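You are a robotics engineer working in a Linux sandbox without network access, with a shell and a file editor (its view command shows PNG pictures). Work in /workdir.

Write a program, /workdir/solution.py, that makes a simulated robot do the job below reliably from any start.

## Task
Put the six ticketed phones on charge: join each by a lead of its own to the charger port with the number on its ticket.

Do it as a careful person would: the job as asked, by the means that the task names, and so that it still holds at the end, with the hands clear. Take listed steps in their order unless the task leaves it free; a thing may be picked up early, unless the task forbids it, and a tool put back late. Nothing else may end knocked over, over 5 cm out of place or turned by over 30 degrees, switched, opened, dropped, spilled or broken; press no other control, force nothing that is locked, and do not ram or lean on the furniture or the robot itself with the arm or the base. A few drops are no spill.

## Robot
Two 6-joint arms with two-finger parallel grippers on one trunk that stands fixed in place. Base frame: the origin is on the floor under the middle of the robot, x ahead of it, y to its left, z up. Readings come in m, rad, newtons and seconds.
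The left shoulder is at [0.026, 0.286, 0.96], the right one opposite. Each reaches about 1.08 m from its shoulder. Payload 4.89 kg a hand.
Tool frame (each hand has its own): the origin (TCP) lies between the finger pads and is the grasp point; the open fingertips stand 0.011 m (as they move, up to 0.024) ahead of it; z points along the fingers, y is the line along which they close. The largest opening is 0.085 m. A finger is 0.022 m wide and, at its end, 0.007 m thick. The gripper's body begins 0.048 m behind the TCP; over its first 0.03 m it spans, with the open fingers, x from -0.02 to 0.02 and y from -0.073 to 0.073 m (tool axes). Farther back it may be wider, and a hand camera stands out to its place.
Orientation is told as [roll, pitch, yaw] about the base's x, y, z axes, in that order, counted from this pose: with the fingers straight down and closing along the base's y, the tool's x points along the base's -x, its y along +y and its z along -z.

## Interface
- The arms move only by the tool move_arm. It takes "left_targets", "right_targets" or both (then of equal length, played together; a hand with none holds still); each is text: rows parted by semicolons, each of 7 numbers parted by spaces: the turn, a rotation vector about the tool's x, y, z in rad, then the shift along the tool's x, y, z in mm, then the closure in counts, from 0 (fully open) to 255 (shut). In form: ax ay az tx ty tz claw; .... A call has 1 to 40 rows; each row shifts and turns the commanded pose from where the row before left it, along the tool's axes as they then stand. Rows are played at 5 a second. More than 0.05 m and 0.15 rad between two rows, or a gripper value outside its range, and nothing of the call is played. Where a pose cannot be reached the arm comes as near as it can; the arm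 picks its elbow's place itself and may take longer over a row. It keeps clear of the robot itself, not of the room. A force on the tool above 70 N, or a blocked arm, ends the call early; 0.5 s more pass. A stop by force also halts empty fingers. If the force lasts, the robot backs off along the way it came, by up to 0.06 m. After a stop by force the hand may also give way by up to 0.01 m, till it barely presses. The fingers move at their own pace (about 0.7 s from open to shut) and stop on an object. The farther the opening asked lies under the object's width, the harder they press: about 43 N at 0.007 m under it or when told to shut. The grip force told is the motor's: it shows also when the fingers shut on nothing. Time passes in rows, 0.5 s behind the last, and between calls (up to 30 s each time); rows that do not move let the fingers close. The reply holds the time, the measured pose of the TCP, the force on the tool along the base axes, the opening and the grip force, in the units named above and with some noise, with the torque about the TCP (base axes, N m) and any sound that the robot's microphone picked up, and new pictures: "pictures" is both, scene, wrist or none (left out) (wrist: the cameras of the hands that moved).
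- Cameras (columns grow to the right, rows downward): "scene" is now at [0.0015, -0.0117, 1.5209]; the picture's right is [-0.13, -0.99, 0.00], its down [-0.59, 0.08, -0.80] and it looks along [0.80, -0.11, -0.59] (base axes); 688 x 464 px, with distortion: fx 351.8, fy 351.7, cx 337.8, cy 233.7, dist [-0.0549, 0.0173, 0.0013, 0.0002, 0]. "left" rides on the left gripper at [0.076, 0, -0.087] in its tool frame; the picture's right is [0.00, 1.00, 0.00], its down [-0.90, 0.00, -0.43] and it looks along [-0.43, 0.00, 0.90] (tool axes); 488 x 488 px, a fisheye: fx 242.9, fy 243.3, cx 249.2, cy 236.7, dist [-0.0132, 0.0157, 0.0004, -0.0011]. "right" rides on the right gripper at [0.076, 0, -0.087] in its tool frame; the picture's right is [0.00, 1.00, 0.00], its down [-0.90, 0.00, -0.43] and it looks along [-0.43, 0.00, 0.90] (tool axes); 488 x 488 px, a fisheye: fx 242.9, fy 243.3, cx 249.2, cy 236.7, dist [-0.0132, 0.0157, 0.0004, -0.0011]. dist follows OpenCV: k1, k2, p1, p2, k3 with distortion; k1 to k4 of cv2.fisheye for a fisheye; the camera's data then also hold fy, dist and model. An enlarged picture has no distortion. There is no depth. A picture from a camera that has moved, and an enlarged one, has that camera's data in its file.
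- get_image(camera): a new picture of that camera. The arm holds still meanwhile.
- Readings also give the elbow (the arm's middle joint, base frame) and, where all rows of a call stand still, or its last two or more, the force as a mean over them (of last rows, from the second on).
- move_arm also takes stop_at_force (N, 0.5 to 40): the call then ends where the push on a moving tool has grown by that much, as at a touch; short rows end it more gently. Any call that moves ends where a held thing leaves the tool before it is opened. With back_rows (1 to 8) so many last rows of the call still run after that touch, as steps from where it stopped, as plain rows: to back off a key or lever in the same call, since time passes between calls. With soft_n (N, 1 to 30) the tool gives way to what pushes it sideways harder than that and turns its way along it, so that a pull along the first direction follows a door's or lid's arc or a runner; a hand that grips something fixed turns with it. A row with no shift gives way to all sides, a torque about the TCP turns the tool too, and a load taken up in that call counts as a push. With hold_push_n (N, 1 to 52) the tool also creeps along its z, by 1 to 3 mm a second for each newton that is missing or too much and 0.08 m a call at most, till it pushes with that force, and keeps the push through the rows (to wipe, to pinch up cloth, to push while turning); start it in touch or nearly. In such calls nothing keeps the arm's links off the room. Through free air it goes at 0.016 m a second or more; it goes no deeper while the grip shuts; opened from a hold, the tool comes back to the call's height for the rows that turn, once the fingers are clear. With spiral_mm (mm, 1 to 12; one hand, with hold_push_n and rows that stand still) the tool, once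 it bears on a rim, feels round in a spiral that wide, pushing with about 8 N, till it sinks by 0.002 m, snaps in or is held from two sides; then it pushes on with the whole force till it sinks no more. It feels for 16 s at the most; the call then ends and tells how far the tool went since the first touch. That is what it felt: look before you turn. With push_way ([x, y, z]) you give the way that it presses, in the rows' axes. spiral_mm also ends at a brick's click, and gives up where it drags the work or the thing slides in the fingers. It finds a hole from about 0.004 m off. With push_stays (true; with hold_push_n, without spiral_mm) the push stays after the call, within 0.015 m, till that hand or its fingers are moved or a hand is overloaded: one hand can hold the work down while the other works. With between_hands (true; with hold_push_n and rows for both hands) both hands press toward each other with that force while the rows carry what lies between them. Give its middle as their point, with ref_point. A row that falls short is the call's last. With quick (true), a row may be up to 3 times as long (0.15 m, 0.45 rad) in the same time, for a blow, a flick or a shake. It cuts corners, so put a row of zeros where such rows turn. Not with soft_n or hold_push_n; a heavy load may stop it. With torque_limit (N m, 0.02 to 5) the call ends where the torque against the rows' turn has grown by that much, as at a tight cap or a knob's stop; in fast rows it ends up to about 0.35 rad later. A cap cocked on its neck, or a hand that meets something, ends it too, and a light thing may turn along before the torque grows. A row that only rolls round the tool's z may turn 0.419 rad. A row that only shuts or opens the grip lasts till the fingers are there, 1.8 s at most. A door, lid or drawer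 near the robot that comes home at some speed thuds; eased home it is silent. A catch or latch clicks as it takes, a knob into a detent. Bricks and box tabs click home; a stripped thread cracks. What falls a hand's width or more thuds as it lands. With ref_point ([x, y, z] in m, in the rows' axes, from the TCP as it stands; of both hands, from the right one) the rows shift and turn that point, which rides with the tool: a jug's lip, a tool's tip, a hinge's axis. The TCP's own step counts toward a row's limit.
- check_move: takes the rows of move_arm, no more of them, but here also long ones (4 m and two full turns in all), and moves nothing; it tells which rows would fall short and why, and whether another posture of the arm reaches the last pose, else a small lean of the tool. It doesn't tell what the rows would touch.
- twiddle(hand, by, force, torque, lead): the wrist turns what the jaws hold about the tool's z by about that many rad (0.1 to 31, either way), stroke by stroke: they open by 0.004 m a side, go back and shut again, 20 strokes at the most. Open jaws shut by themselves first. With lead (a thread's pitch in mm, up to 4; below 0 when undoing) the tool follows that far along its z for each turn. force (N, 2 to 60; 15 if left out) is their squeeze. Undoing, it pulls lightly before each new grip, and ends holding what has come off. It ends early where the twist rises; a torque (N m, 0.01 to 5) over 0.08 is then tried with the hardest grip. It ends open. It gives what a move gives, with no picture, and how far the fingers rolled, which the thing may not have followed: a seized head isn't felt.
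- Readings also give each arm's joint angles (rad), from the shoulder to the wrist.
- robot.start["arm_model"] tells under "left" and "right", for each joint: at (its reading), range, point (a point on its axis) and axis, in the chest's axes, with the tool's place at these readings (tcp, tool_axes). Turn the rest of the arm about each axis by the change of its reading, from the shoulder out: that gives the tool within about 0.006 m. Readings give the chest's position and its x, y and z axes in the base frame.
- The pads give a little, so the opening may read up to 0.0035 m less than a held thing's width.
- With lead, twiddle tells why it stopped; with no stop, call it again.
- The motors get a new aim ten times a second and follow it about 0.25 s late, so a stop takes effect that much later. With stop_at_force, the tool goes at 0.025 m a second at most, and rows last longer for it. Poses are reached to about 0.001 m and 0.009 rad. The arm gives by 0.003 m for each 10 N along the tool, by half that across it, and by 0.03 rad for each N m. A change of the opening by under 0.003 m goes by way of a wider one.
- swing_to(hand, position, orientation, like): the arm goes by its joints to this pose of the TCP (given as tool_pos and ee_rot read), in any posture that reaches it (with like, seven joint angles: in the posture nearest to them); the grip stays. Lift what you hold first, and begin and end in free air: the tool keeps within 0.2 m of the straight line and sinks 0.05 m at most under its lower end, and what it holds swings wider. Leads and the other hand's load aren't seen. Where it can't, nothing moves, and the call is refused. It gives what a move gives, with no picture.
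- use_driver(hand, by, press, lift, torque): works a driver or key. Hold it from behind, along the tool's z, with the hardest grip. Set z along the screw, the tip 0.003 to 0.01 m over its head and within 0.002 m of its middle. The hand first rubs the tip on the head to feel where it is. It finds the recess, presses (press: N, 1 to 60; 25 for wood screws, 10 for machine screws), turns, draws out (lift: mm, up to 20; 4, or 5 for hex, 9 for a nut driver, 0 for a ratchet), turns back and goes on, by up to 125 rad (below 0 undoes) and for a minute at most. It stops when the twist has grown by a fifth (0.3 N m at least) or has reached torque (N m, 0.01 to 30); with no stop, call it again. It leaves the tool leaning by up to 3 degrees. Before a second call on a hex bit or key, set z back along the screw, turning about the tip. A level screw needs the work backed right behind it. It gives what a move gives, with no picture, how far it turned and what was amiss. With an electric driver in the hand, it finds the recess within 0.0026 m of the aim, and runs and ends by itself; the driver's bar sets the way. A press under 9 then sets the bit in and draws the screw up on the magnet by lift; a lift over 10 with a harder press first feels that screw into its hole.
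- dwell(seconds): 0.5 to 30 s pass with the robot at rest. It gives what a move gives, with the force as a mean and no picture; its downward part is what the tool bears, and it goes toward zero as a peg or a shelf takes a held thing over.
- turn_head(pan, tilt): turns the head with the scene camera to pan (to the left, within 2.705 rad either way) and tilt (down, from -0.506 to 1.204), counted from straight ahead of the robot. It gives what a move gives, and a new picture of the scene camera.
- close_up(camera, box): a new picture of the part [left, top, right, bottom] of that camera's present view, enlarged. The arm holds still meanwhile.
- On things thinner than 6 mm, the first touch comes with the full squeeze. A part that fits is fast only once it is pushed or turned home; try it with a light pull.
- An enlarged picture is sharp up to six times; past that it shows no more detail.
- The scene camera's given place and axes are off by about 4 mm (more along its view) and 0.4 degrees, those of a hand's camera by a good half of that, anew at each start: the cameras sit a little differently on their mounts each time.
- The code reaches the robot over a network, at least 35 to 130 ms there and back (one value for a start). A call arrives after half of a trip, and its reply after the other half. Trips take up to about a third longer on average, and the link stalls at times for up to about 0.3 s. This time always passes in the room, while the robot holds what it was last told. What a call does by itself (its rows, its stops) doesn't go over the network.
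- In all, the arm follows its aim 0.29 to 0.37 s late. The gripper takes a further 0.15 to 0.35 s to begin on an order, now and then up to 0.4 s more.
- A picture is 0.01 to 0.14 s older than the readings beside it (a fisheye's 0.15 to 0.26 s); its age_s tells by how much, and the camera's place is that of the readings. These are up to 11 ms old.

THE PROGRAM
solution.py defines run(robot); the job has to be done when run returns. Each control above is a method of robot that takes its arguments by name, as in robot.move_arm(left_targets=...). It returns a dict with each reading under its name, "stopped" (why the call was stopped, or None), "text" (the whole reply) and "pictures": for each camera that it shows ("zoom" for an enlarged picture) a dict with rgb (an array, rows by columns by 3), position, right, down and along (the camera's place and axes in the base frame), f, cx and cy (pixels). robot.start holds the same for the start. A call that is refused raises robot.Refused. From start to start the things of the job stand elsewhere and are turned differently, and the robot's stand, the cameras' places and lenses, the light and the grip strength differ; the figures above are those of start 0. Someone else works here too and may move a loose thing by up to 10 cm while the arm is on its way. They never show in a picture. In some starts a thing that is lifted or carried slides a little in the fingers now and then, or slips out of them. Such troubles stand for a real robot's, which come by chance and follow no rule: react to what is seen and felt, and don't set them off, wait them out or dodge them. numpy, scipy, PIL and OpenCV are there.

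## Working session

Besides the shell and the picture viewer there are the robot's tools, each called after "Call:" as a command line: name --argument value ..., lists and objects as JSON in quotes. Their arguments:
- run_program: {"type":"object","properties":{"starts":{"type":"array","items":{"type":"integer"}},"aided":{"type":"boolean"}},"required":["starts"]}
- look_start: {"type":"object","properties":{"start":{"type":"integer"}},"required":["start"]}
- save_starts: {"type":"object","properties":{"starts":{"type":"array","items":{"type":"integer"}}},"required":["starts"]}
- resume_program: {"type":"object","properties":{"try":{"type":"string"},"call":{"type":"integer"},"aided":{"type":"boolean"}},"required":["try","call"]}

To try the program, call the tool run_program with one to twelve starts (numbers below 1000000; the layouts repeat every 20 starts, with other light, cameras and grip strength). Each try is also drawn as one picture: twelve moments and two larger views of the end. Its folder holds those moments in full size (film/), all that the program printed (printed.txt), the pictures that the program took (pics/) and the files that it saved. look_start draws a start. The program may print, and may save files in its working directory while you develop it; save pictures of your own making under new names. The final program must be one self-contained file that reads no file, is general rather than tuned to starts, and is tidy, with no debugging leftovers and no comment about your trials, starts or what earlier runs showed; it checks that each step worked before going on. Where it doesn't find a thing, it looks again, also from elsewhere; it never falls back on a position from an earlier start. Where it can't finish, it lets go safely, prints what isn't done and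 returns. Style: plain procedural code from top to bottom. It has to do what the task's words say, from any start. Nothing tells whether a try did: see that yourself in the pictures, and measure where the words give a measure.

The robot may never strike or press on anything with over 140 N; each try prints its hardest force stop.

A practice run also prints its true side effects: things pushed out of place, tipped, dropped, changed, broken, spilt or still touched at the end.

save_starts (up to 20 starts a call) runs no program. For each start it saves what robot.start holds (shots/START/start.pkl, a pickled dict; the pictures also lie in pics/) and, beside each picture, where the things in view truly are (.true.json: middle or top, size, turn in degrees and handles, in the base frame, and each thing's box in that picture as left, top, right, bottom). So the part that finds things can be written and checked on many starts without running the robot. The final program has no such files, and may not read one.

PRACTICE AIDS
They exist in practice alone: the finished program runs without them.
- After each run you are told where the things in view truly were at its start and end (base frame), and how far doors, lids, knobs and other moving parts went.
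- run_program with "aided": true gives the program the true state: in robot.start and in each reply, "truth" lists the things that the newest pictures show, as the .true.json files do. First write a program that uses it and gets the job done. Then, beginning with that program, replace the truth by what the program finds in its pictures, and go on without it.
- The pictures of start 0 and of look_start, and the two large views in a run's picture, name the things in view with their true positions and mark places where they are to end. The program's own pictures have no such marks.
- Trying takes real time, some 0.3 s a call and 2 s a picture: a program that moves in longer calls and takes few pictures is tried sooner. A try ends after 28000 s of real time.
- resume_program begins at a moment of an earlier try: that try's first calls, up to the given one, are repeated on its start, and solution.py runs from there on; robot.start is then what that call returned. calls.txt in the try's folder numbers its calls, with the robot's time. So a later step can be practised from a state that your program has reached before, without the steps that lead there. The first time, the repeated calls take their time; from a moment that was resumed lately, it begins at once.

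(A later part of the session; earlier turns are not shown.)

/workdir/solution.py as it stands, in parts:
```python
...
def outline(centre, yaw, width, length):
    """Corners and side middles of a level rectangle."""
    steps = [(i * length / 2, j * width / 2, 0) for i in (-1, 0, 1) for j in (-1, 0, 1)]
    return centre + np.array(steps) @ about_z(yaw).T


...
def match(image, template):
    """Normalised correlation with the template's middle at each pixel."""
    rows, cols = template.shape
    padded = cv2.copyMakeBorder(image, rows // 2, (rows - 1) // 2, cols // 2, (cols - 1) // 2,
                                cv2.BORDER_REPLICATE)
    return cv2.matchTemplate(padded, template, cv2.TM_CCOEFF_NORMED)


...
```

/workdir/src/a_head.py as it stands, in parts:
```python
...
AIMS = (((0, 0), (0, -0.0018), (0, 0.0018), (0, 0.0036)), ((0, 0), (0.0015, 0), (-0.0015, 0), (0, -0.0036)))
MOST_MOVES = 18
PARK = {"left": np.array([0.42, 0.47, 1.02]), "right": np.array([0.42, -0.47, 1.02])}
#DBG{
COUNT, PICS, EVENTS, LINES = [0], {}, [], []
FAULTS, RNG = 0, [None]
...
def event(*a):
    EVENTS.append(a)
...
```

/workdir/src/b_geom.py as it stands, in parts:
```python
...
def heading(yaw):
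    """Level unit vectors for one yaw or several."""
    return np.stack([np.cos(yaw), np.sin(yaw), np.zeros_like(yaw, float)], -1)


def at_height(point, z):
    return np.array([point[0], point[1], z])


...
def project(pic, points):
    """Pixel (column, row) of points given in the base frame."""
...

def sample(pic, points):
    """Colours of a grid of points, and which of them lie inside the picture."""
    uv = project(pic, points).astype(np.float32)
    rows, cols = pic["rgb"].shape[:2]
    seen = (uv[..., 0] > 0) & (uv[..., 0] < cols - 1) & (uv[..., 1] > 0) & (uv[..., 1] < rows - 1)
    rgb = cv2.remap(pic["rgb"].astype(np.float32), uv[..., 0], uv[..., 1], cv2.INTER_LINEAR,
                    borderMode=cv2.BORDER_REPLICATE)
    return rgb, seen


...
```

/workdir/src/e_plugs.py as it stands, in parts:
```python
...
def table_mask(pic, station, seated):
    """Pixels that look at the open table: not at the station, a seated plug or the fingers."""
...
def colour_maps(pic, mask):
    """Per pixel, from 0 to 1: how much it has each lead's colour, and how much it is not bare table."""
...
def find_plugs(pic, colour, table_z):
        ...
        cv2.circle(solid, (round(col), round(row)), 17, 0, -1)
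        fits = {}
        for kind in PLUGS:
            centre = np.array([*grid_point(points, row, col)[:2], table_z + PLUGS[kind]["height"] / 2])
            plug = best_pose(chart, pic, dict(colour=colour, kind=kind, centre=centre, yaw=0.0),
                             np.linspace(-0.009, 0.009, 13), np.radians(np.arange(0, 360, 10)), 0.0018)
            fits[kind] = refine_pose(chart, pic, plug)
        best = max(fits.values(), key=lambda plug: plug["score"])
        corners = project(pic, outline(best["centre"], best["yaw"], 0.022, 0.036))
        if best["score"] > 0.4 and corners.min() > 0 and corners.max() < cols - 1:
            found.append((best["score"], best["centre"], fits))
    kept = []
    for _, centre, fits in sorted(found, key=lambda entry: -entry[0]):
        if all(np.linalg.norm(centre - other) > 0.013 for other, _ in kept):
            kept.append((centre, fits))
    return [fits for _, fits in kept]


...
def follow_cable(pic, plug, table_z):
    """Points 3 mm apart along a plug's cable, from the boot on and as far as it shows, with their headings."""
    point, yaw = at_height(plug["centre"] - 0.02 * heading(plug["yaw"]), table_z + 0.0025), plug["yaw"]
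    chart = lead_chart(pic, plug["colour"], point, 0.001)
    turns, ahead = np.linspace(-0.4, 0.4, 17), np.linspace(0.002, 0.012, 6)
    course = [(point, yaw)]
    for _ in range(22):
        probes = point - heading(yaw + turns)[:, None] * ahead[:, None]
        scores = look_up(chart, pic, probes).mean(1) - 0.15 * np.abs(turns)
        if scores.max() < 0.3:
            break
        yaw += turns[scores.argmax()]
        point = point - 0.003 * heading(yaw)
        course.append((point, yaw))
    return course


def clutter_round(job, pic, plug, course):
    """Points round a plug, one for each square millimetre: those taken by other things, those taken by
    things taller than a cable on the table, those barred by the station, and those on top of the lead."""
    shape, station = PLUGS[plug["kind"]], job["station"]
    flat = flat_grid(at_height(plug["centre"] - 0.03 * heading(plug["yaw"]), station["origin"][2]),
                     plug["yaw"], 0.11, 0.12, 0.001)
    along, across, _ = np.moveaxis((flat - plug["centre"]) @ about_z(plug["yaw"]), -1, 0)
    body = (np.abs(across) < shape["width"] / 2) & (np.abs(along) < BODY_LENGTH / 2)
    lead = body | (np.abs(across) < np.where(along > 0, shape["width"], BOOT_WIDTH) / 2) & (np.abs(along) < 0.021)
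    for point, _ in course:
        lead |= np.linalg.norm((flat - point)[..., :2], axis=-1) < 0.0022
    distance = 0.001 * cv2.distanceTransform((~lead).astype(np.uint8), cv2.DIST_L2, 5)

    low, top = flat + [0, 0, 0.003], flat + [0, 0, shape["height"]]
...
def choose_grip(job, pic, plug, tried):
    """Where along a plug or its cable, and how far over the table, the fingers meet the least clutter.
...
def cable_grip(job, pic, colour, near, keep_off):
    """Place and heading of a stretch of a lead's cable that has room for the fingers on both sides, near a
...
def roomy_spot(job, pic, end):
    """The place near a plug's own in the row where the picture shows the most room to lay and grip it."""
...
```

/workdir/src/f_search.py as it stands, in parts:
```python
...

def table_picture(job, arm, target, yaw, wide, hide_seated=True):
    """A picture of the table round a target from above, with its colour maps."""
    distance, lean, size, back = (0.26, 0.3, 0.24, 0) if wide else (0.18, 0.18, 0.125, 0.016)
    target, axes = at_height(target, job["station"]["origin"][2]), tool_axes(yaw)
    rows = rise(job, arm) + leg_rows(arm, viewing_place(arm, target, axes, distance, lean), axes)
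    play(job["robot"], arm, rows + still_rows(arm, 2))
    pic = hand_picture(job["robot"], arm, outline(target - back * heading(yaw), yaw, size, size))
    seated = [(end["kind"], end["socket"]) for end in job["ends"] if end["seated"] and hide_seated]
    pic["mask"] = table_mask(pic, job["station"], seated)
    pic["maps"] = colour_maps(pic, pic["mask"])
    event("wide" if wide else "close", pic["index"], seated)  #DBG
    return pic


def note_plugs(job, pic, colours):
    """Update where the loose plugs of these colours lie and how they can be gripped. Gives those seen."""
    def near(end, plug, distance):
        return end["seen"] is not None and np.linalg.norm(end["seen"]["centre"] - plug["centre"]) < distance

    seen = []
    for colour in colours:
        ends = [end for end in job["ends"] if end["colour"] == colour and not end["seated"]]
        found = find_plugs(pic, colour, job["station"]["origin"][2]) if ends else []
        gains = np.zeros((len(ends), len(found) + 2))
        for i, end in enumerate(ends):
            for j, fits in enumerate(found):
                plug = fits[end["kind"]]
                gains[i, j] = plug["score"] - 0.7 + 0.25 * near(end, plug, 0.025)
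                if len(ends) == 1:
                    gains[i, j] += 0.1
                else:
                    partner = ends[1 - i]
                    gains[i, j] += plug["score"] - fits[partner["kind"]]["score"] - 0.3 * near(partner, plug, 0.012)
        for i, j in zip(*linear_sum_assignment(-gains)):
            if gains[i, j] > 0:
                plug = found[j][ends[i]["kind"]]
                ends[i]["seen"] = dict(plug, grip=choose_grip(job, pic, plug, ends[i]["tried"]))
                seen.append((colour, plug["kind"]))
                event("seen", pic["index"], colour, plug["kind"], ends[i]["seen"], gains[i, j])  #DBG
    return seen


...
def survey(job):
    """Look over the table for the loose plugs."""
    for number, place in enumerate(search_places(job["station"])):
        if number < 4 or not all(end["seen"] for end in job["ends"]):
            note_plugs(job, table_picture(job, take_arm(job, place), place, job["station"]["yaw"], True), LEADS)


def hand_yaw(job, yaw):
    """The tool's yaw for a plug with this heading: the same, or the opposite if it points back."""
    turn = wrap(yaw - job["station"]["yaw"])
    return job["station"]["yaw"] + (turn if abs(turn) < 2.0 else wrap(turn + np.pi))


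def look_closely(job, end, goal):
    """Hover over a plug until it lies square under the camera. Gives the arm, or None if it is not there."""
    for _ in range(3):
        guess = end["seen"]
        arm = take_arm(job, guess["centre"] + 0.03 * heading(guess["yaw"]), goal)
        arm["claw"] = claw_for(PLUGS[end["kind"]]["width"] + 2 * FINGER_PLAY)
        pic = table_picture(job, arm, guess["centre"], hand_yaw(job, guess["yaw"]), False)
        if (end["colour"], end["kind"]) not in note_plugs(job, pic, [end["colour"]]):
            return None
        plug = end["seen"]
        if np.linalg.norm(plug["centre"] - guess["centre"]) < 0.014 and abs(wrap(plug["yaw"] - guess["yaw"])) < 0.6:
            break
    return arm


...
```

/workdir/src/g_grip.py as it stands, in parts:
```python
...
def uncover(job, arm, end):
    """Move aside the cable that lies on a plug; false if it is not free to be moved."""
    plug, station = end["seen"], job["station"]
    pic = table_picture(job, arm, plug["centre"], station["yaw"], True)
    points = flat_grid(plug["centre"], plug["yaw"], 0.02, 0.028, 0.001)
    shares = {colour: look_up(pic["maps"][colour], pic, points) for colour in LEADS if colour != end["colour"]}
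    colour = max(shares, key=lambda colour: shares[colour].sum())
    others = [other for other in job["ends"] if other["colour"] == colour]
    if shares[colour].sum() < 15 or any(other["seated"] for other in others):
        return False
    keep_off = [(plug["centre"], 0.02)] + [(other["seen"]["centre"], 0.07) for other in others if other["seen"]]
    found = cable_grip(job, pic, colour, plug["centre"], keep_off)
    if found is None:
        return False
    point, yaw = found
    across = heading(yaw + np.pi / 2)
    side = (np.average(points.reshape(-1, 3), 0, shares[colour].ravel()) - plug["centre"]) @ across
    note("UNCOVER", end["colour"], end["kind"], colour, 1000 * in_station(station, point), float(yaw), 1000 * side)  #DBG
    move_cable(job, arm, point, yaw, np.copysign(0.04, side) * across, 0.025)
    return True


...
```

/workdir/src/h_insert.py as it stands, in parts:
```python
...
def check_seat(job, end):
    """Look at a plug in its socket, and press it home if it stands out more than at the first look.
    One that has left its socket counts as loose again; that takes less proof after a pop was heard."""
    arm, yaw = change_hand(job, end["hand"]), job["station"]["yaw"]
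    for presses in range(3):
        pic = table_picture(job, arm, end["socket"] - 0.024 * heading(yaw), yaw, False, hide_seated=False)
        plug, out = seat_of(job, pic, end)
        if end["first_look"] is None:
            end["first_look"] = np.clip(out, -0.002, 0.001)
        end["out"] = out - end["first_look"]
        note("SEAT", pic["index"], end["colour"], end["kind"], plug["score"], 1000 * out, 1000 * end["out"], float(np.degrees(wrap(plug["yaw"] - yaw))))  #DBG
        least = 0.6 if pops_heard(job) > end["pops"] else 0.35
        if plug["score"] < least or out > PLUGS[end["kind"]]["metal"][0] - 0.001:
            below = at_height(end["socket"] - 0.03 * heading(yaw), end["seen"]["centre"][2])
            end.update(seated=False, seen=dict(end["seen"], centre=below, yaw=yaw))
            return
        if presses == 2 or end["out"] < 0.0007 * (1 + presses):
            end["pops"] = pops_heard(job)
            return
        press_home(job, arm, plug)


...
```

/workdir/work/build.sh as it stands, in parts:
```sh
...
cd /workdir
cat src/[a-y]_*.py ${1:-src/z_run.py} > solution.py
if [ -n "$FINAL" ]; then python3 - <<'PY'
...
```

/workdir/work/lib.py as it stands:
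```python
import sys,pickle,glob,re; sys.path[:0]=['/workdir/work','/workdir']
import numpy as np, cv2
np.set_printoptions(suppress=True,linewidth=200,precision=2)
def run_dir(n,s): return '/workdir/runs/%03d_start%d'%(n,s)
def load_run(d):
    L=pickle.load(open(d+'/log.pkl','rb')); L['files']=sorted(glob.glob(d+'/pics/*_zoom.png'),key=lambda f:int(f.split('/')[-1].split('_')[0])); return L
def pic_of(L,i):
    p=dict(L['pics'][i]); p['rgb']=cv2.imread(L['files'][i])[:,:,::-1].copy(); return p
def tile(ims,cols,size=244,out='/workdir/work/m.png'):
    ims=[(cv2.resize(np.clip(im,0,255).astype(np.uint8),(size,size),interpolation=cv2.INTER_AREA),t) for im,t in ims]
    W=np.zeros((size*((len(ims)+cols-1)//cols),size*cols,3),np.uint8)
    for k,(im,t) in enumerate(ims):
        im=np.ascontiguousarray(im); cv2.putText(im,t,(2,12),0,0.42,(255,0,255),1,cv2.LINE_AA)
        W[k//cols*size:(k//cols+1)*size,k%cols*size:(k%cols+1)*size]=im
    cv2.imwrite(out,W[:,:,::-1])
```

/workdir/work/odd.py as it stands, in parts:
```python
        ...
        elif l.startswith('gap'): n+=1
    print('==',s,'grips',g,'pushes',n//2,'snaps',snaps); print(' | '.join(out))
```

View /workdir/work/m.png

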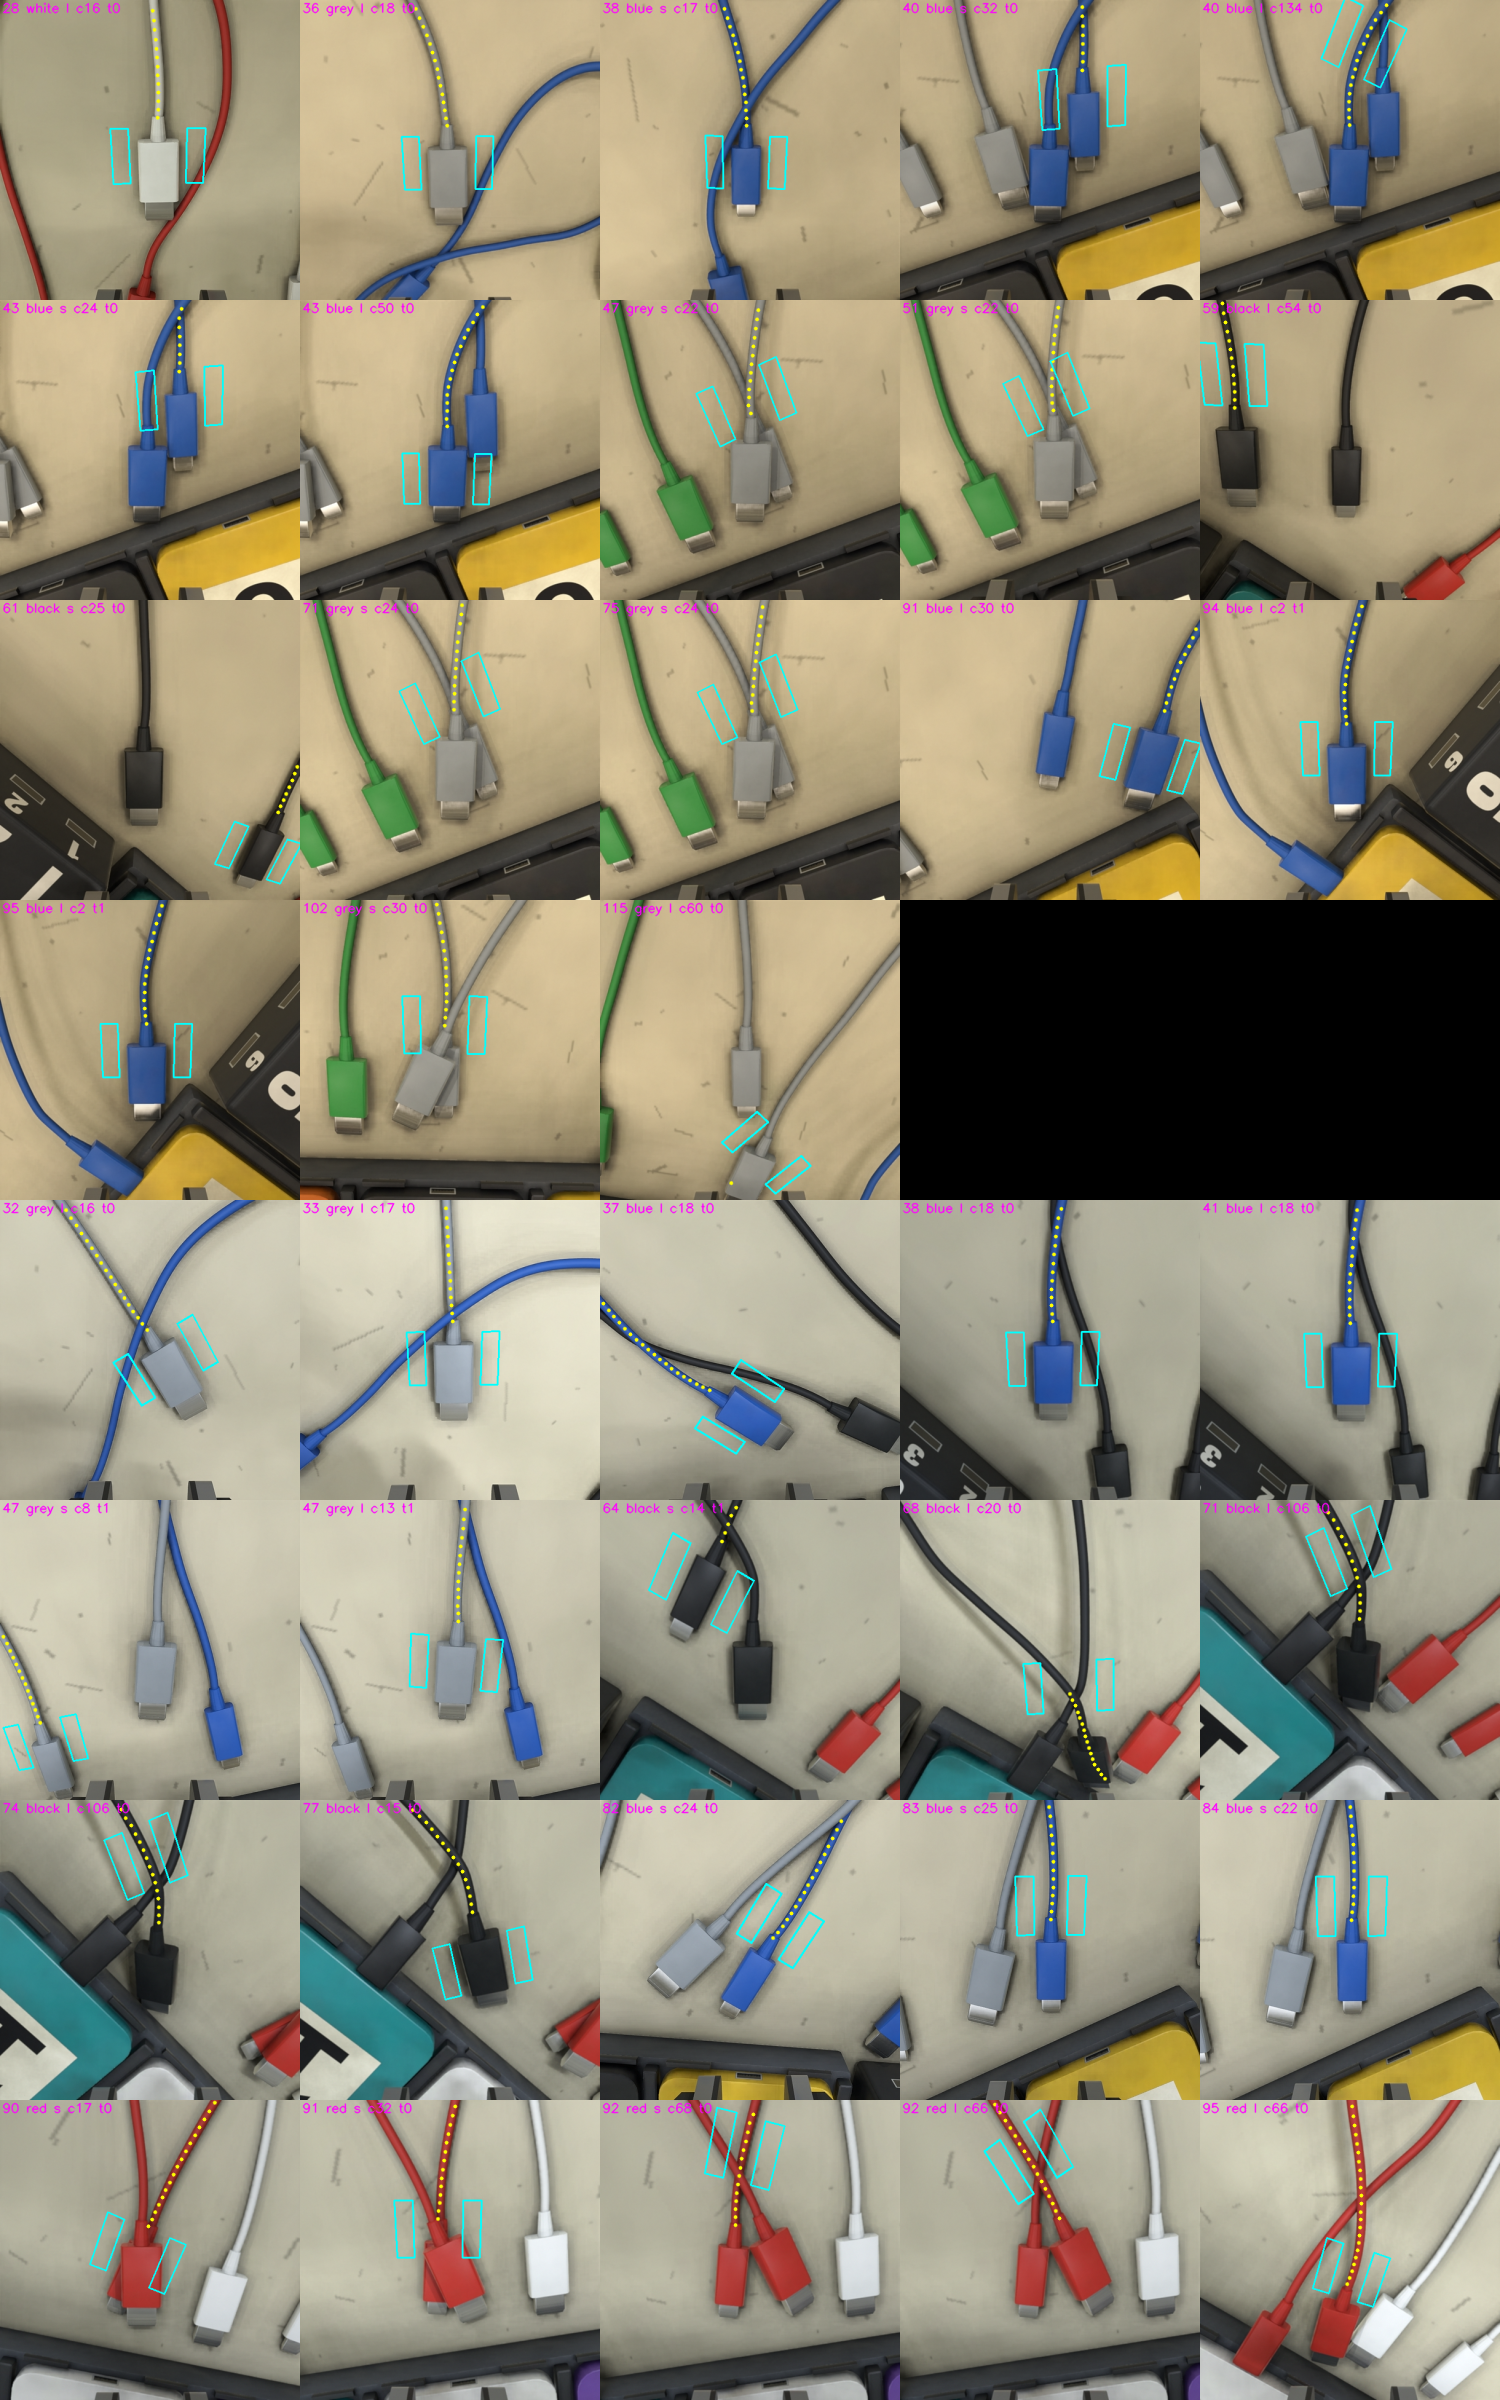

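```bash
cd /workdir && python3 - <<'EOF'
import re
def sub(f,a,b,n=1):
    s=open(f).read(); assert s.count(a)>=1,(f,a); s=s.replace(a,b) if n==0 else s.replace(a,b,n); open(f,'w').write(s)
sub('src/a_head.py','MOST_MOVES = 18\n','''MOST_MOVES = 18
# Views of the table: the camera's distance and lean, the field's size and how far it is set back.
VIEWS = {"wide": (0.26, 0.3, 0.24, 0), "plug": (0.18, 0.18, 0.155, 0.031), "seat": (0.18, 0.18, 0.125, 0.016)}
''')
f='src/f_search.py'
sub(f,'def table_picture(job, arm, target, yaw, wide, hide_seated=True):','def table_picture(job, arm, target, yaw, view):')
sub(f,'(0.26, 0.3, 0.24, 0) if wide else (0.18, 0.18, 0.125, 0.016)','VIEWS[view]')
sub(f,'if end["seated"] and hide_seated]','if end["seated"] and view != "seat"]')
sub(f,'event("wide" if wide else "close"','event("wide" if view == "wide" else "close"')
sub(f,'job["station"]["yaw"], True)','job["station"]["yaw"], "wide")',0)
sub(f,'hand_yaw(job, guess["yaw"]), False)','hand_yaw(job, guess["yaw"]), "plug")')
sub(f,'''                ends[i]["seen"] = dict(plug, grip=choose_grip(job, pic, plug, ends[i]["tried"]))
''','''                if in_view(pic, outline(plug["centre"], plug["yaw"], 0.05, 0.06)) or not near(ends[i], plug, 0.004):
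                    ends[i]["seen"] = dict(plug, grip=choose_grip(job, pic, plug, ends[i]["tried"]))
''')
sub('src/g_grip.py','station["yaw"], True)','station["yaw"], "wide")',0)
sub('src/h_insert.py','station["yaw"], True)','station["yaw"], "wide")',0)
sub('src/h_insert.py','yaw, False, hide_seated=False)','yaw, "seat")',0)
sub('src/z_run.py','yaw, False, hide_seated=False)','yaw, "seat")',0)
sub('src/b_geom.py','''def sample(pic, points):''','''def in_view(pic, points):
    uv = project(pic, points)
    return bool(np.all((uv > 0) & (uv < np.array(pic["rgb"].shape[1::-1]) - 1)))


def sample(pic, points):''')
sub('src/e_plugs.py','''        corners = project(pic, outline(best["centre"], best["yaw"], 0.022, 0.036))
        if best["score"] > 0.4 and corners.min() > 0 and corners.max() < cols - 1:
''','''        if best["score"] > 0.4 and in_view(pic, outline(best["centre"], best["yaw"], 0.022, 0.036)):
''')
sub('src/e_plugs.py','for _ in range(22):','for _ in range(26):')
sub('src/e_plugs.py','''plug["centre"] - 0.03 * heading(plug["yaw"]), station["origin"][2]),
                     plug["yaw"], 0.11, 0.12, 0.001)''','''plug["centre"] - 0.04 * heading(plug["yaw"]), station["origin"][2]),
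                     plug["yaw"], 0.14, 0.14, 0.001)''')
s=open('work/odd.py').read()
s=s.replace('''            m=re.match(r'SEAT (\\d+) (\\w+) (\\w+) (\\S+) \\[\\s*(\\S+)\\s+(\\S+?)\\s*\\] (\\S+)',l)
            sc,x,tu=float(m[4]),float(m[5])+(m[3]=='small'),float(m[7])
            if sc<0.7 or x>1.3 or abs(tu)>4:''','''            sc,x,df,tu=map(float,l.split()[4:8])
            if sc<0.7 or x>1.3 or df>0.7 or abs(tu)>4:''').replace("'LINED'","'NEWSPOT'").replace("print('==',s,","print('==',s,'t',int(t),")
open('work/odd.py','w').write(s)
EOF
grep -n "table_picture(" src/*.py; work/build.sh; python3 -c "import pyflakes" ; python3 - <<'EOF'
import sys; sys.path[:0]=['/workdir/work']
from lib import *
import solution as S, time
L=load_run(run_dir(10,33)); st=L['job']['station']
kind_of={e[1]:(e[0],e[2]) for e in L['events'] if e[0] in('wide','close')}
w=[i for i in kind_of if kind_of[i][0]=='wide']; print(w)
ims=[]
for i in [x for x in w if 60<x<100][:6]:
    pic=pic_of(L,i); seated=kind_of[i][1]
    pic['mask']=S.table_mask(pic,st,seated); pic['maps']=S.colour_maps(pic,pic['mask'])
    job=dict(station=st,ends=[dict(seated=True,socket=s) for k,s in seated])
    im=pic['rgb'].copy()
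    ev=[e for e in L['events'] if e[0]=='seen' and e[1]==i]
    if not ev: continue
    e=ev[0]; row=S.at_height(e[4]['centre'],st['origin'][2])
    t=time.time(); sp=S.roomy_spot(job,pic,dict(row=row)); cg=S.cable_grip(job,pic,e[2],row,[(row,0.035)]); print(i,e[2],e[3],time.time()-t)
    cv2.circle(im,tuple(int(v) for v in S.project(pic,row)),5,(255,0,255),-1)
    q=S.project(pic,S.outline(sp,st['yaw'],.042,.044)[[0,2,8,6]]).astype(np.int32); cv2.polylines(im,[q],True,(255,255,0),2)
    if cg: q=S.project(pic,S.outline(cg[0],cg[1],.026,.022)[[0,2,8,6]]).astype(np.int32); cv2.polylines(im,[q],True,(0,255,255),2)
    ims.append((im,'%d %s %s'%(i,e[2],e[3])))
tile(ims,3,400)
EOF
```

```text
src/f_search.py:28:def table_picture(job, arm, target, yaw, view):
src/f_search.py:79:            note_plugs(job, table_picture(job, take_arm(job, place), place, job["station"]["yaw"], "wide"), LEADS)
src/f_search.py:94:        pic = table_picture(job, arm, guess["centre"], hand_yaw(job, guess["yaw"]), "plug")
src/f_search.py:112:        pic = table_picture(job, take_arm(job, place, goal), place, job["station"]["yaw"], "wide")
src/g_grip.py:113:    pic = table_picture(job, arm, plug["centre"], station["yaw"], "wide")
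src/g_grip.py:140:    pic = table_picture(job, arm, middle, station["yaw"], "wide")
src/h_insert.py:77:        pic = table_picture(job, arm, end["socket"] - 0.024 * heading(yaw), yaw, "seat")
src/h_insert.py:153:    pic = table_picture(job, job["arms"][job["hand"]], place, station["yaw"], "wide")
src/z_run.py:56:                pic = table_picture(job, arm, end["socket"] - 0.024 * heading(yaw), yaw, "seat")
[14, 15, 16, 17, 19, 21, 23, 25, 27, 29, 31, 34, 36, 40, 42, 44, 46, 48, 50, 53, 55, 57, 59, 61, 63, 65, 70, 72, 73, 75, 76]
61 grey small 0.26053690910339355
63 black small 0.2780795097351074
65 white large 0.2659435272216797
70 white large 0.30583715438842773
73 white large 0.3126554489135742Traceback (most recent call last):
  File "<string>", line 1, in <module>
    import pyflakes
ModuleNotFoundError: No module named 'pyflakes'
```

View /workdir/work/m.png

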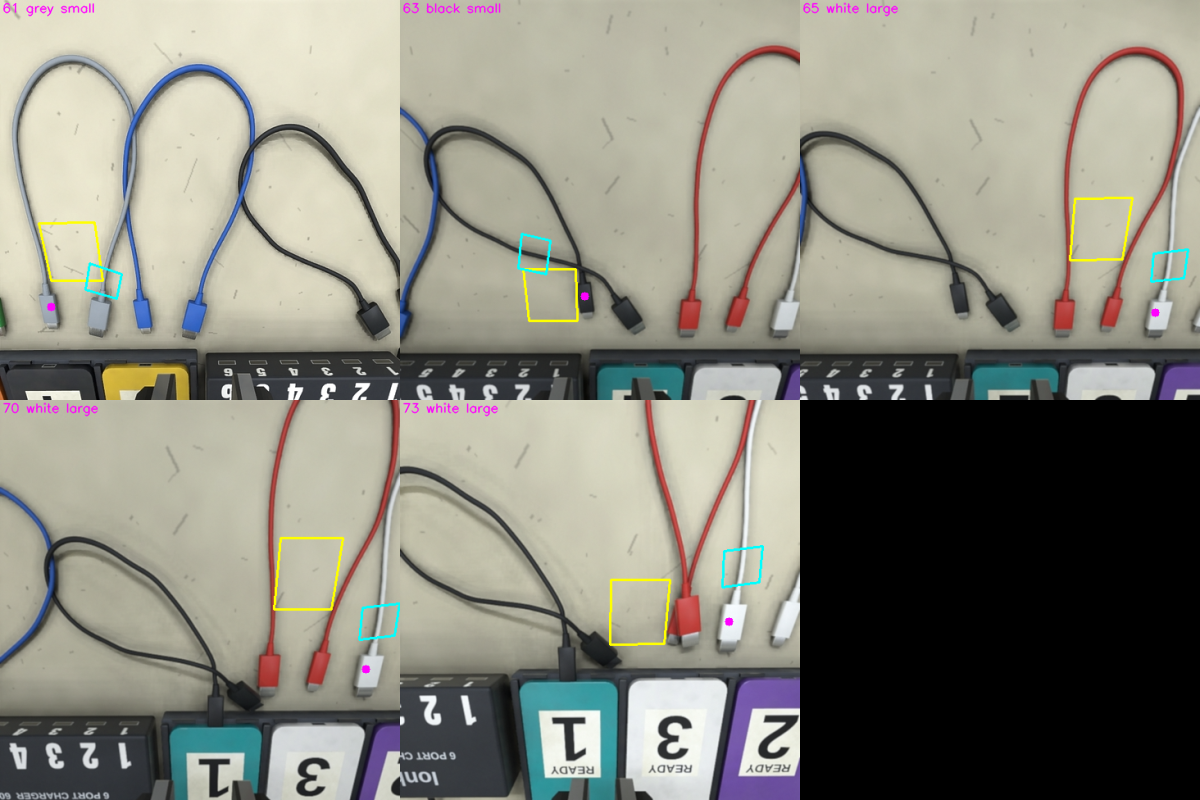

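```bash
cd /workdir
cp -r src work/src_011
```

```text
(no output)
```

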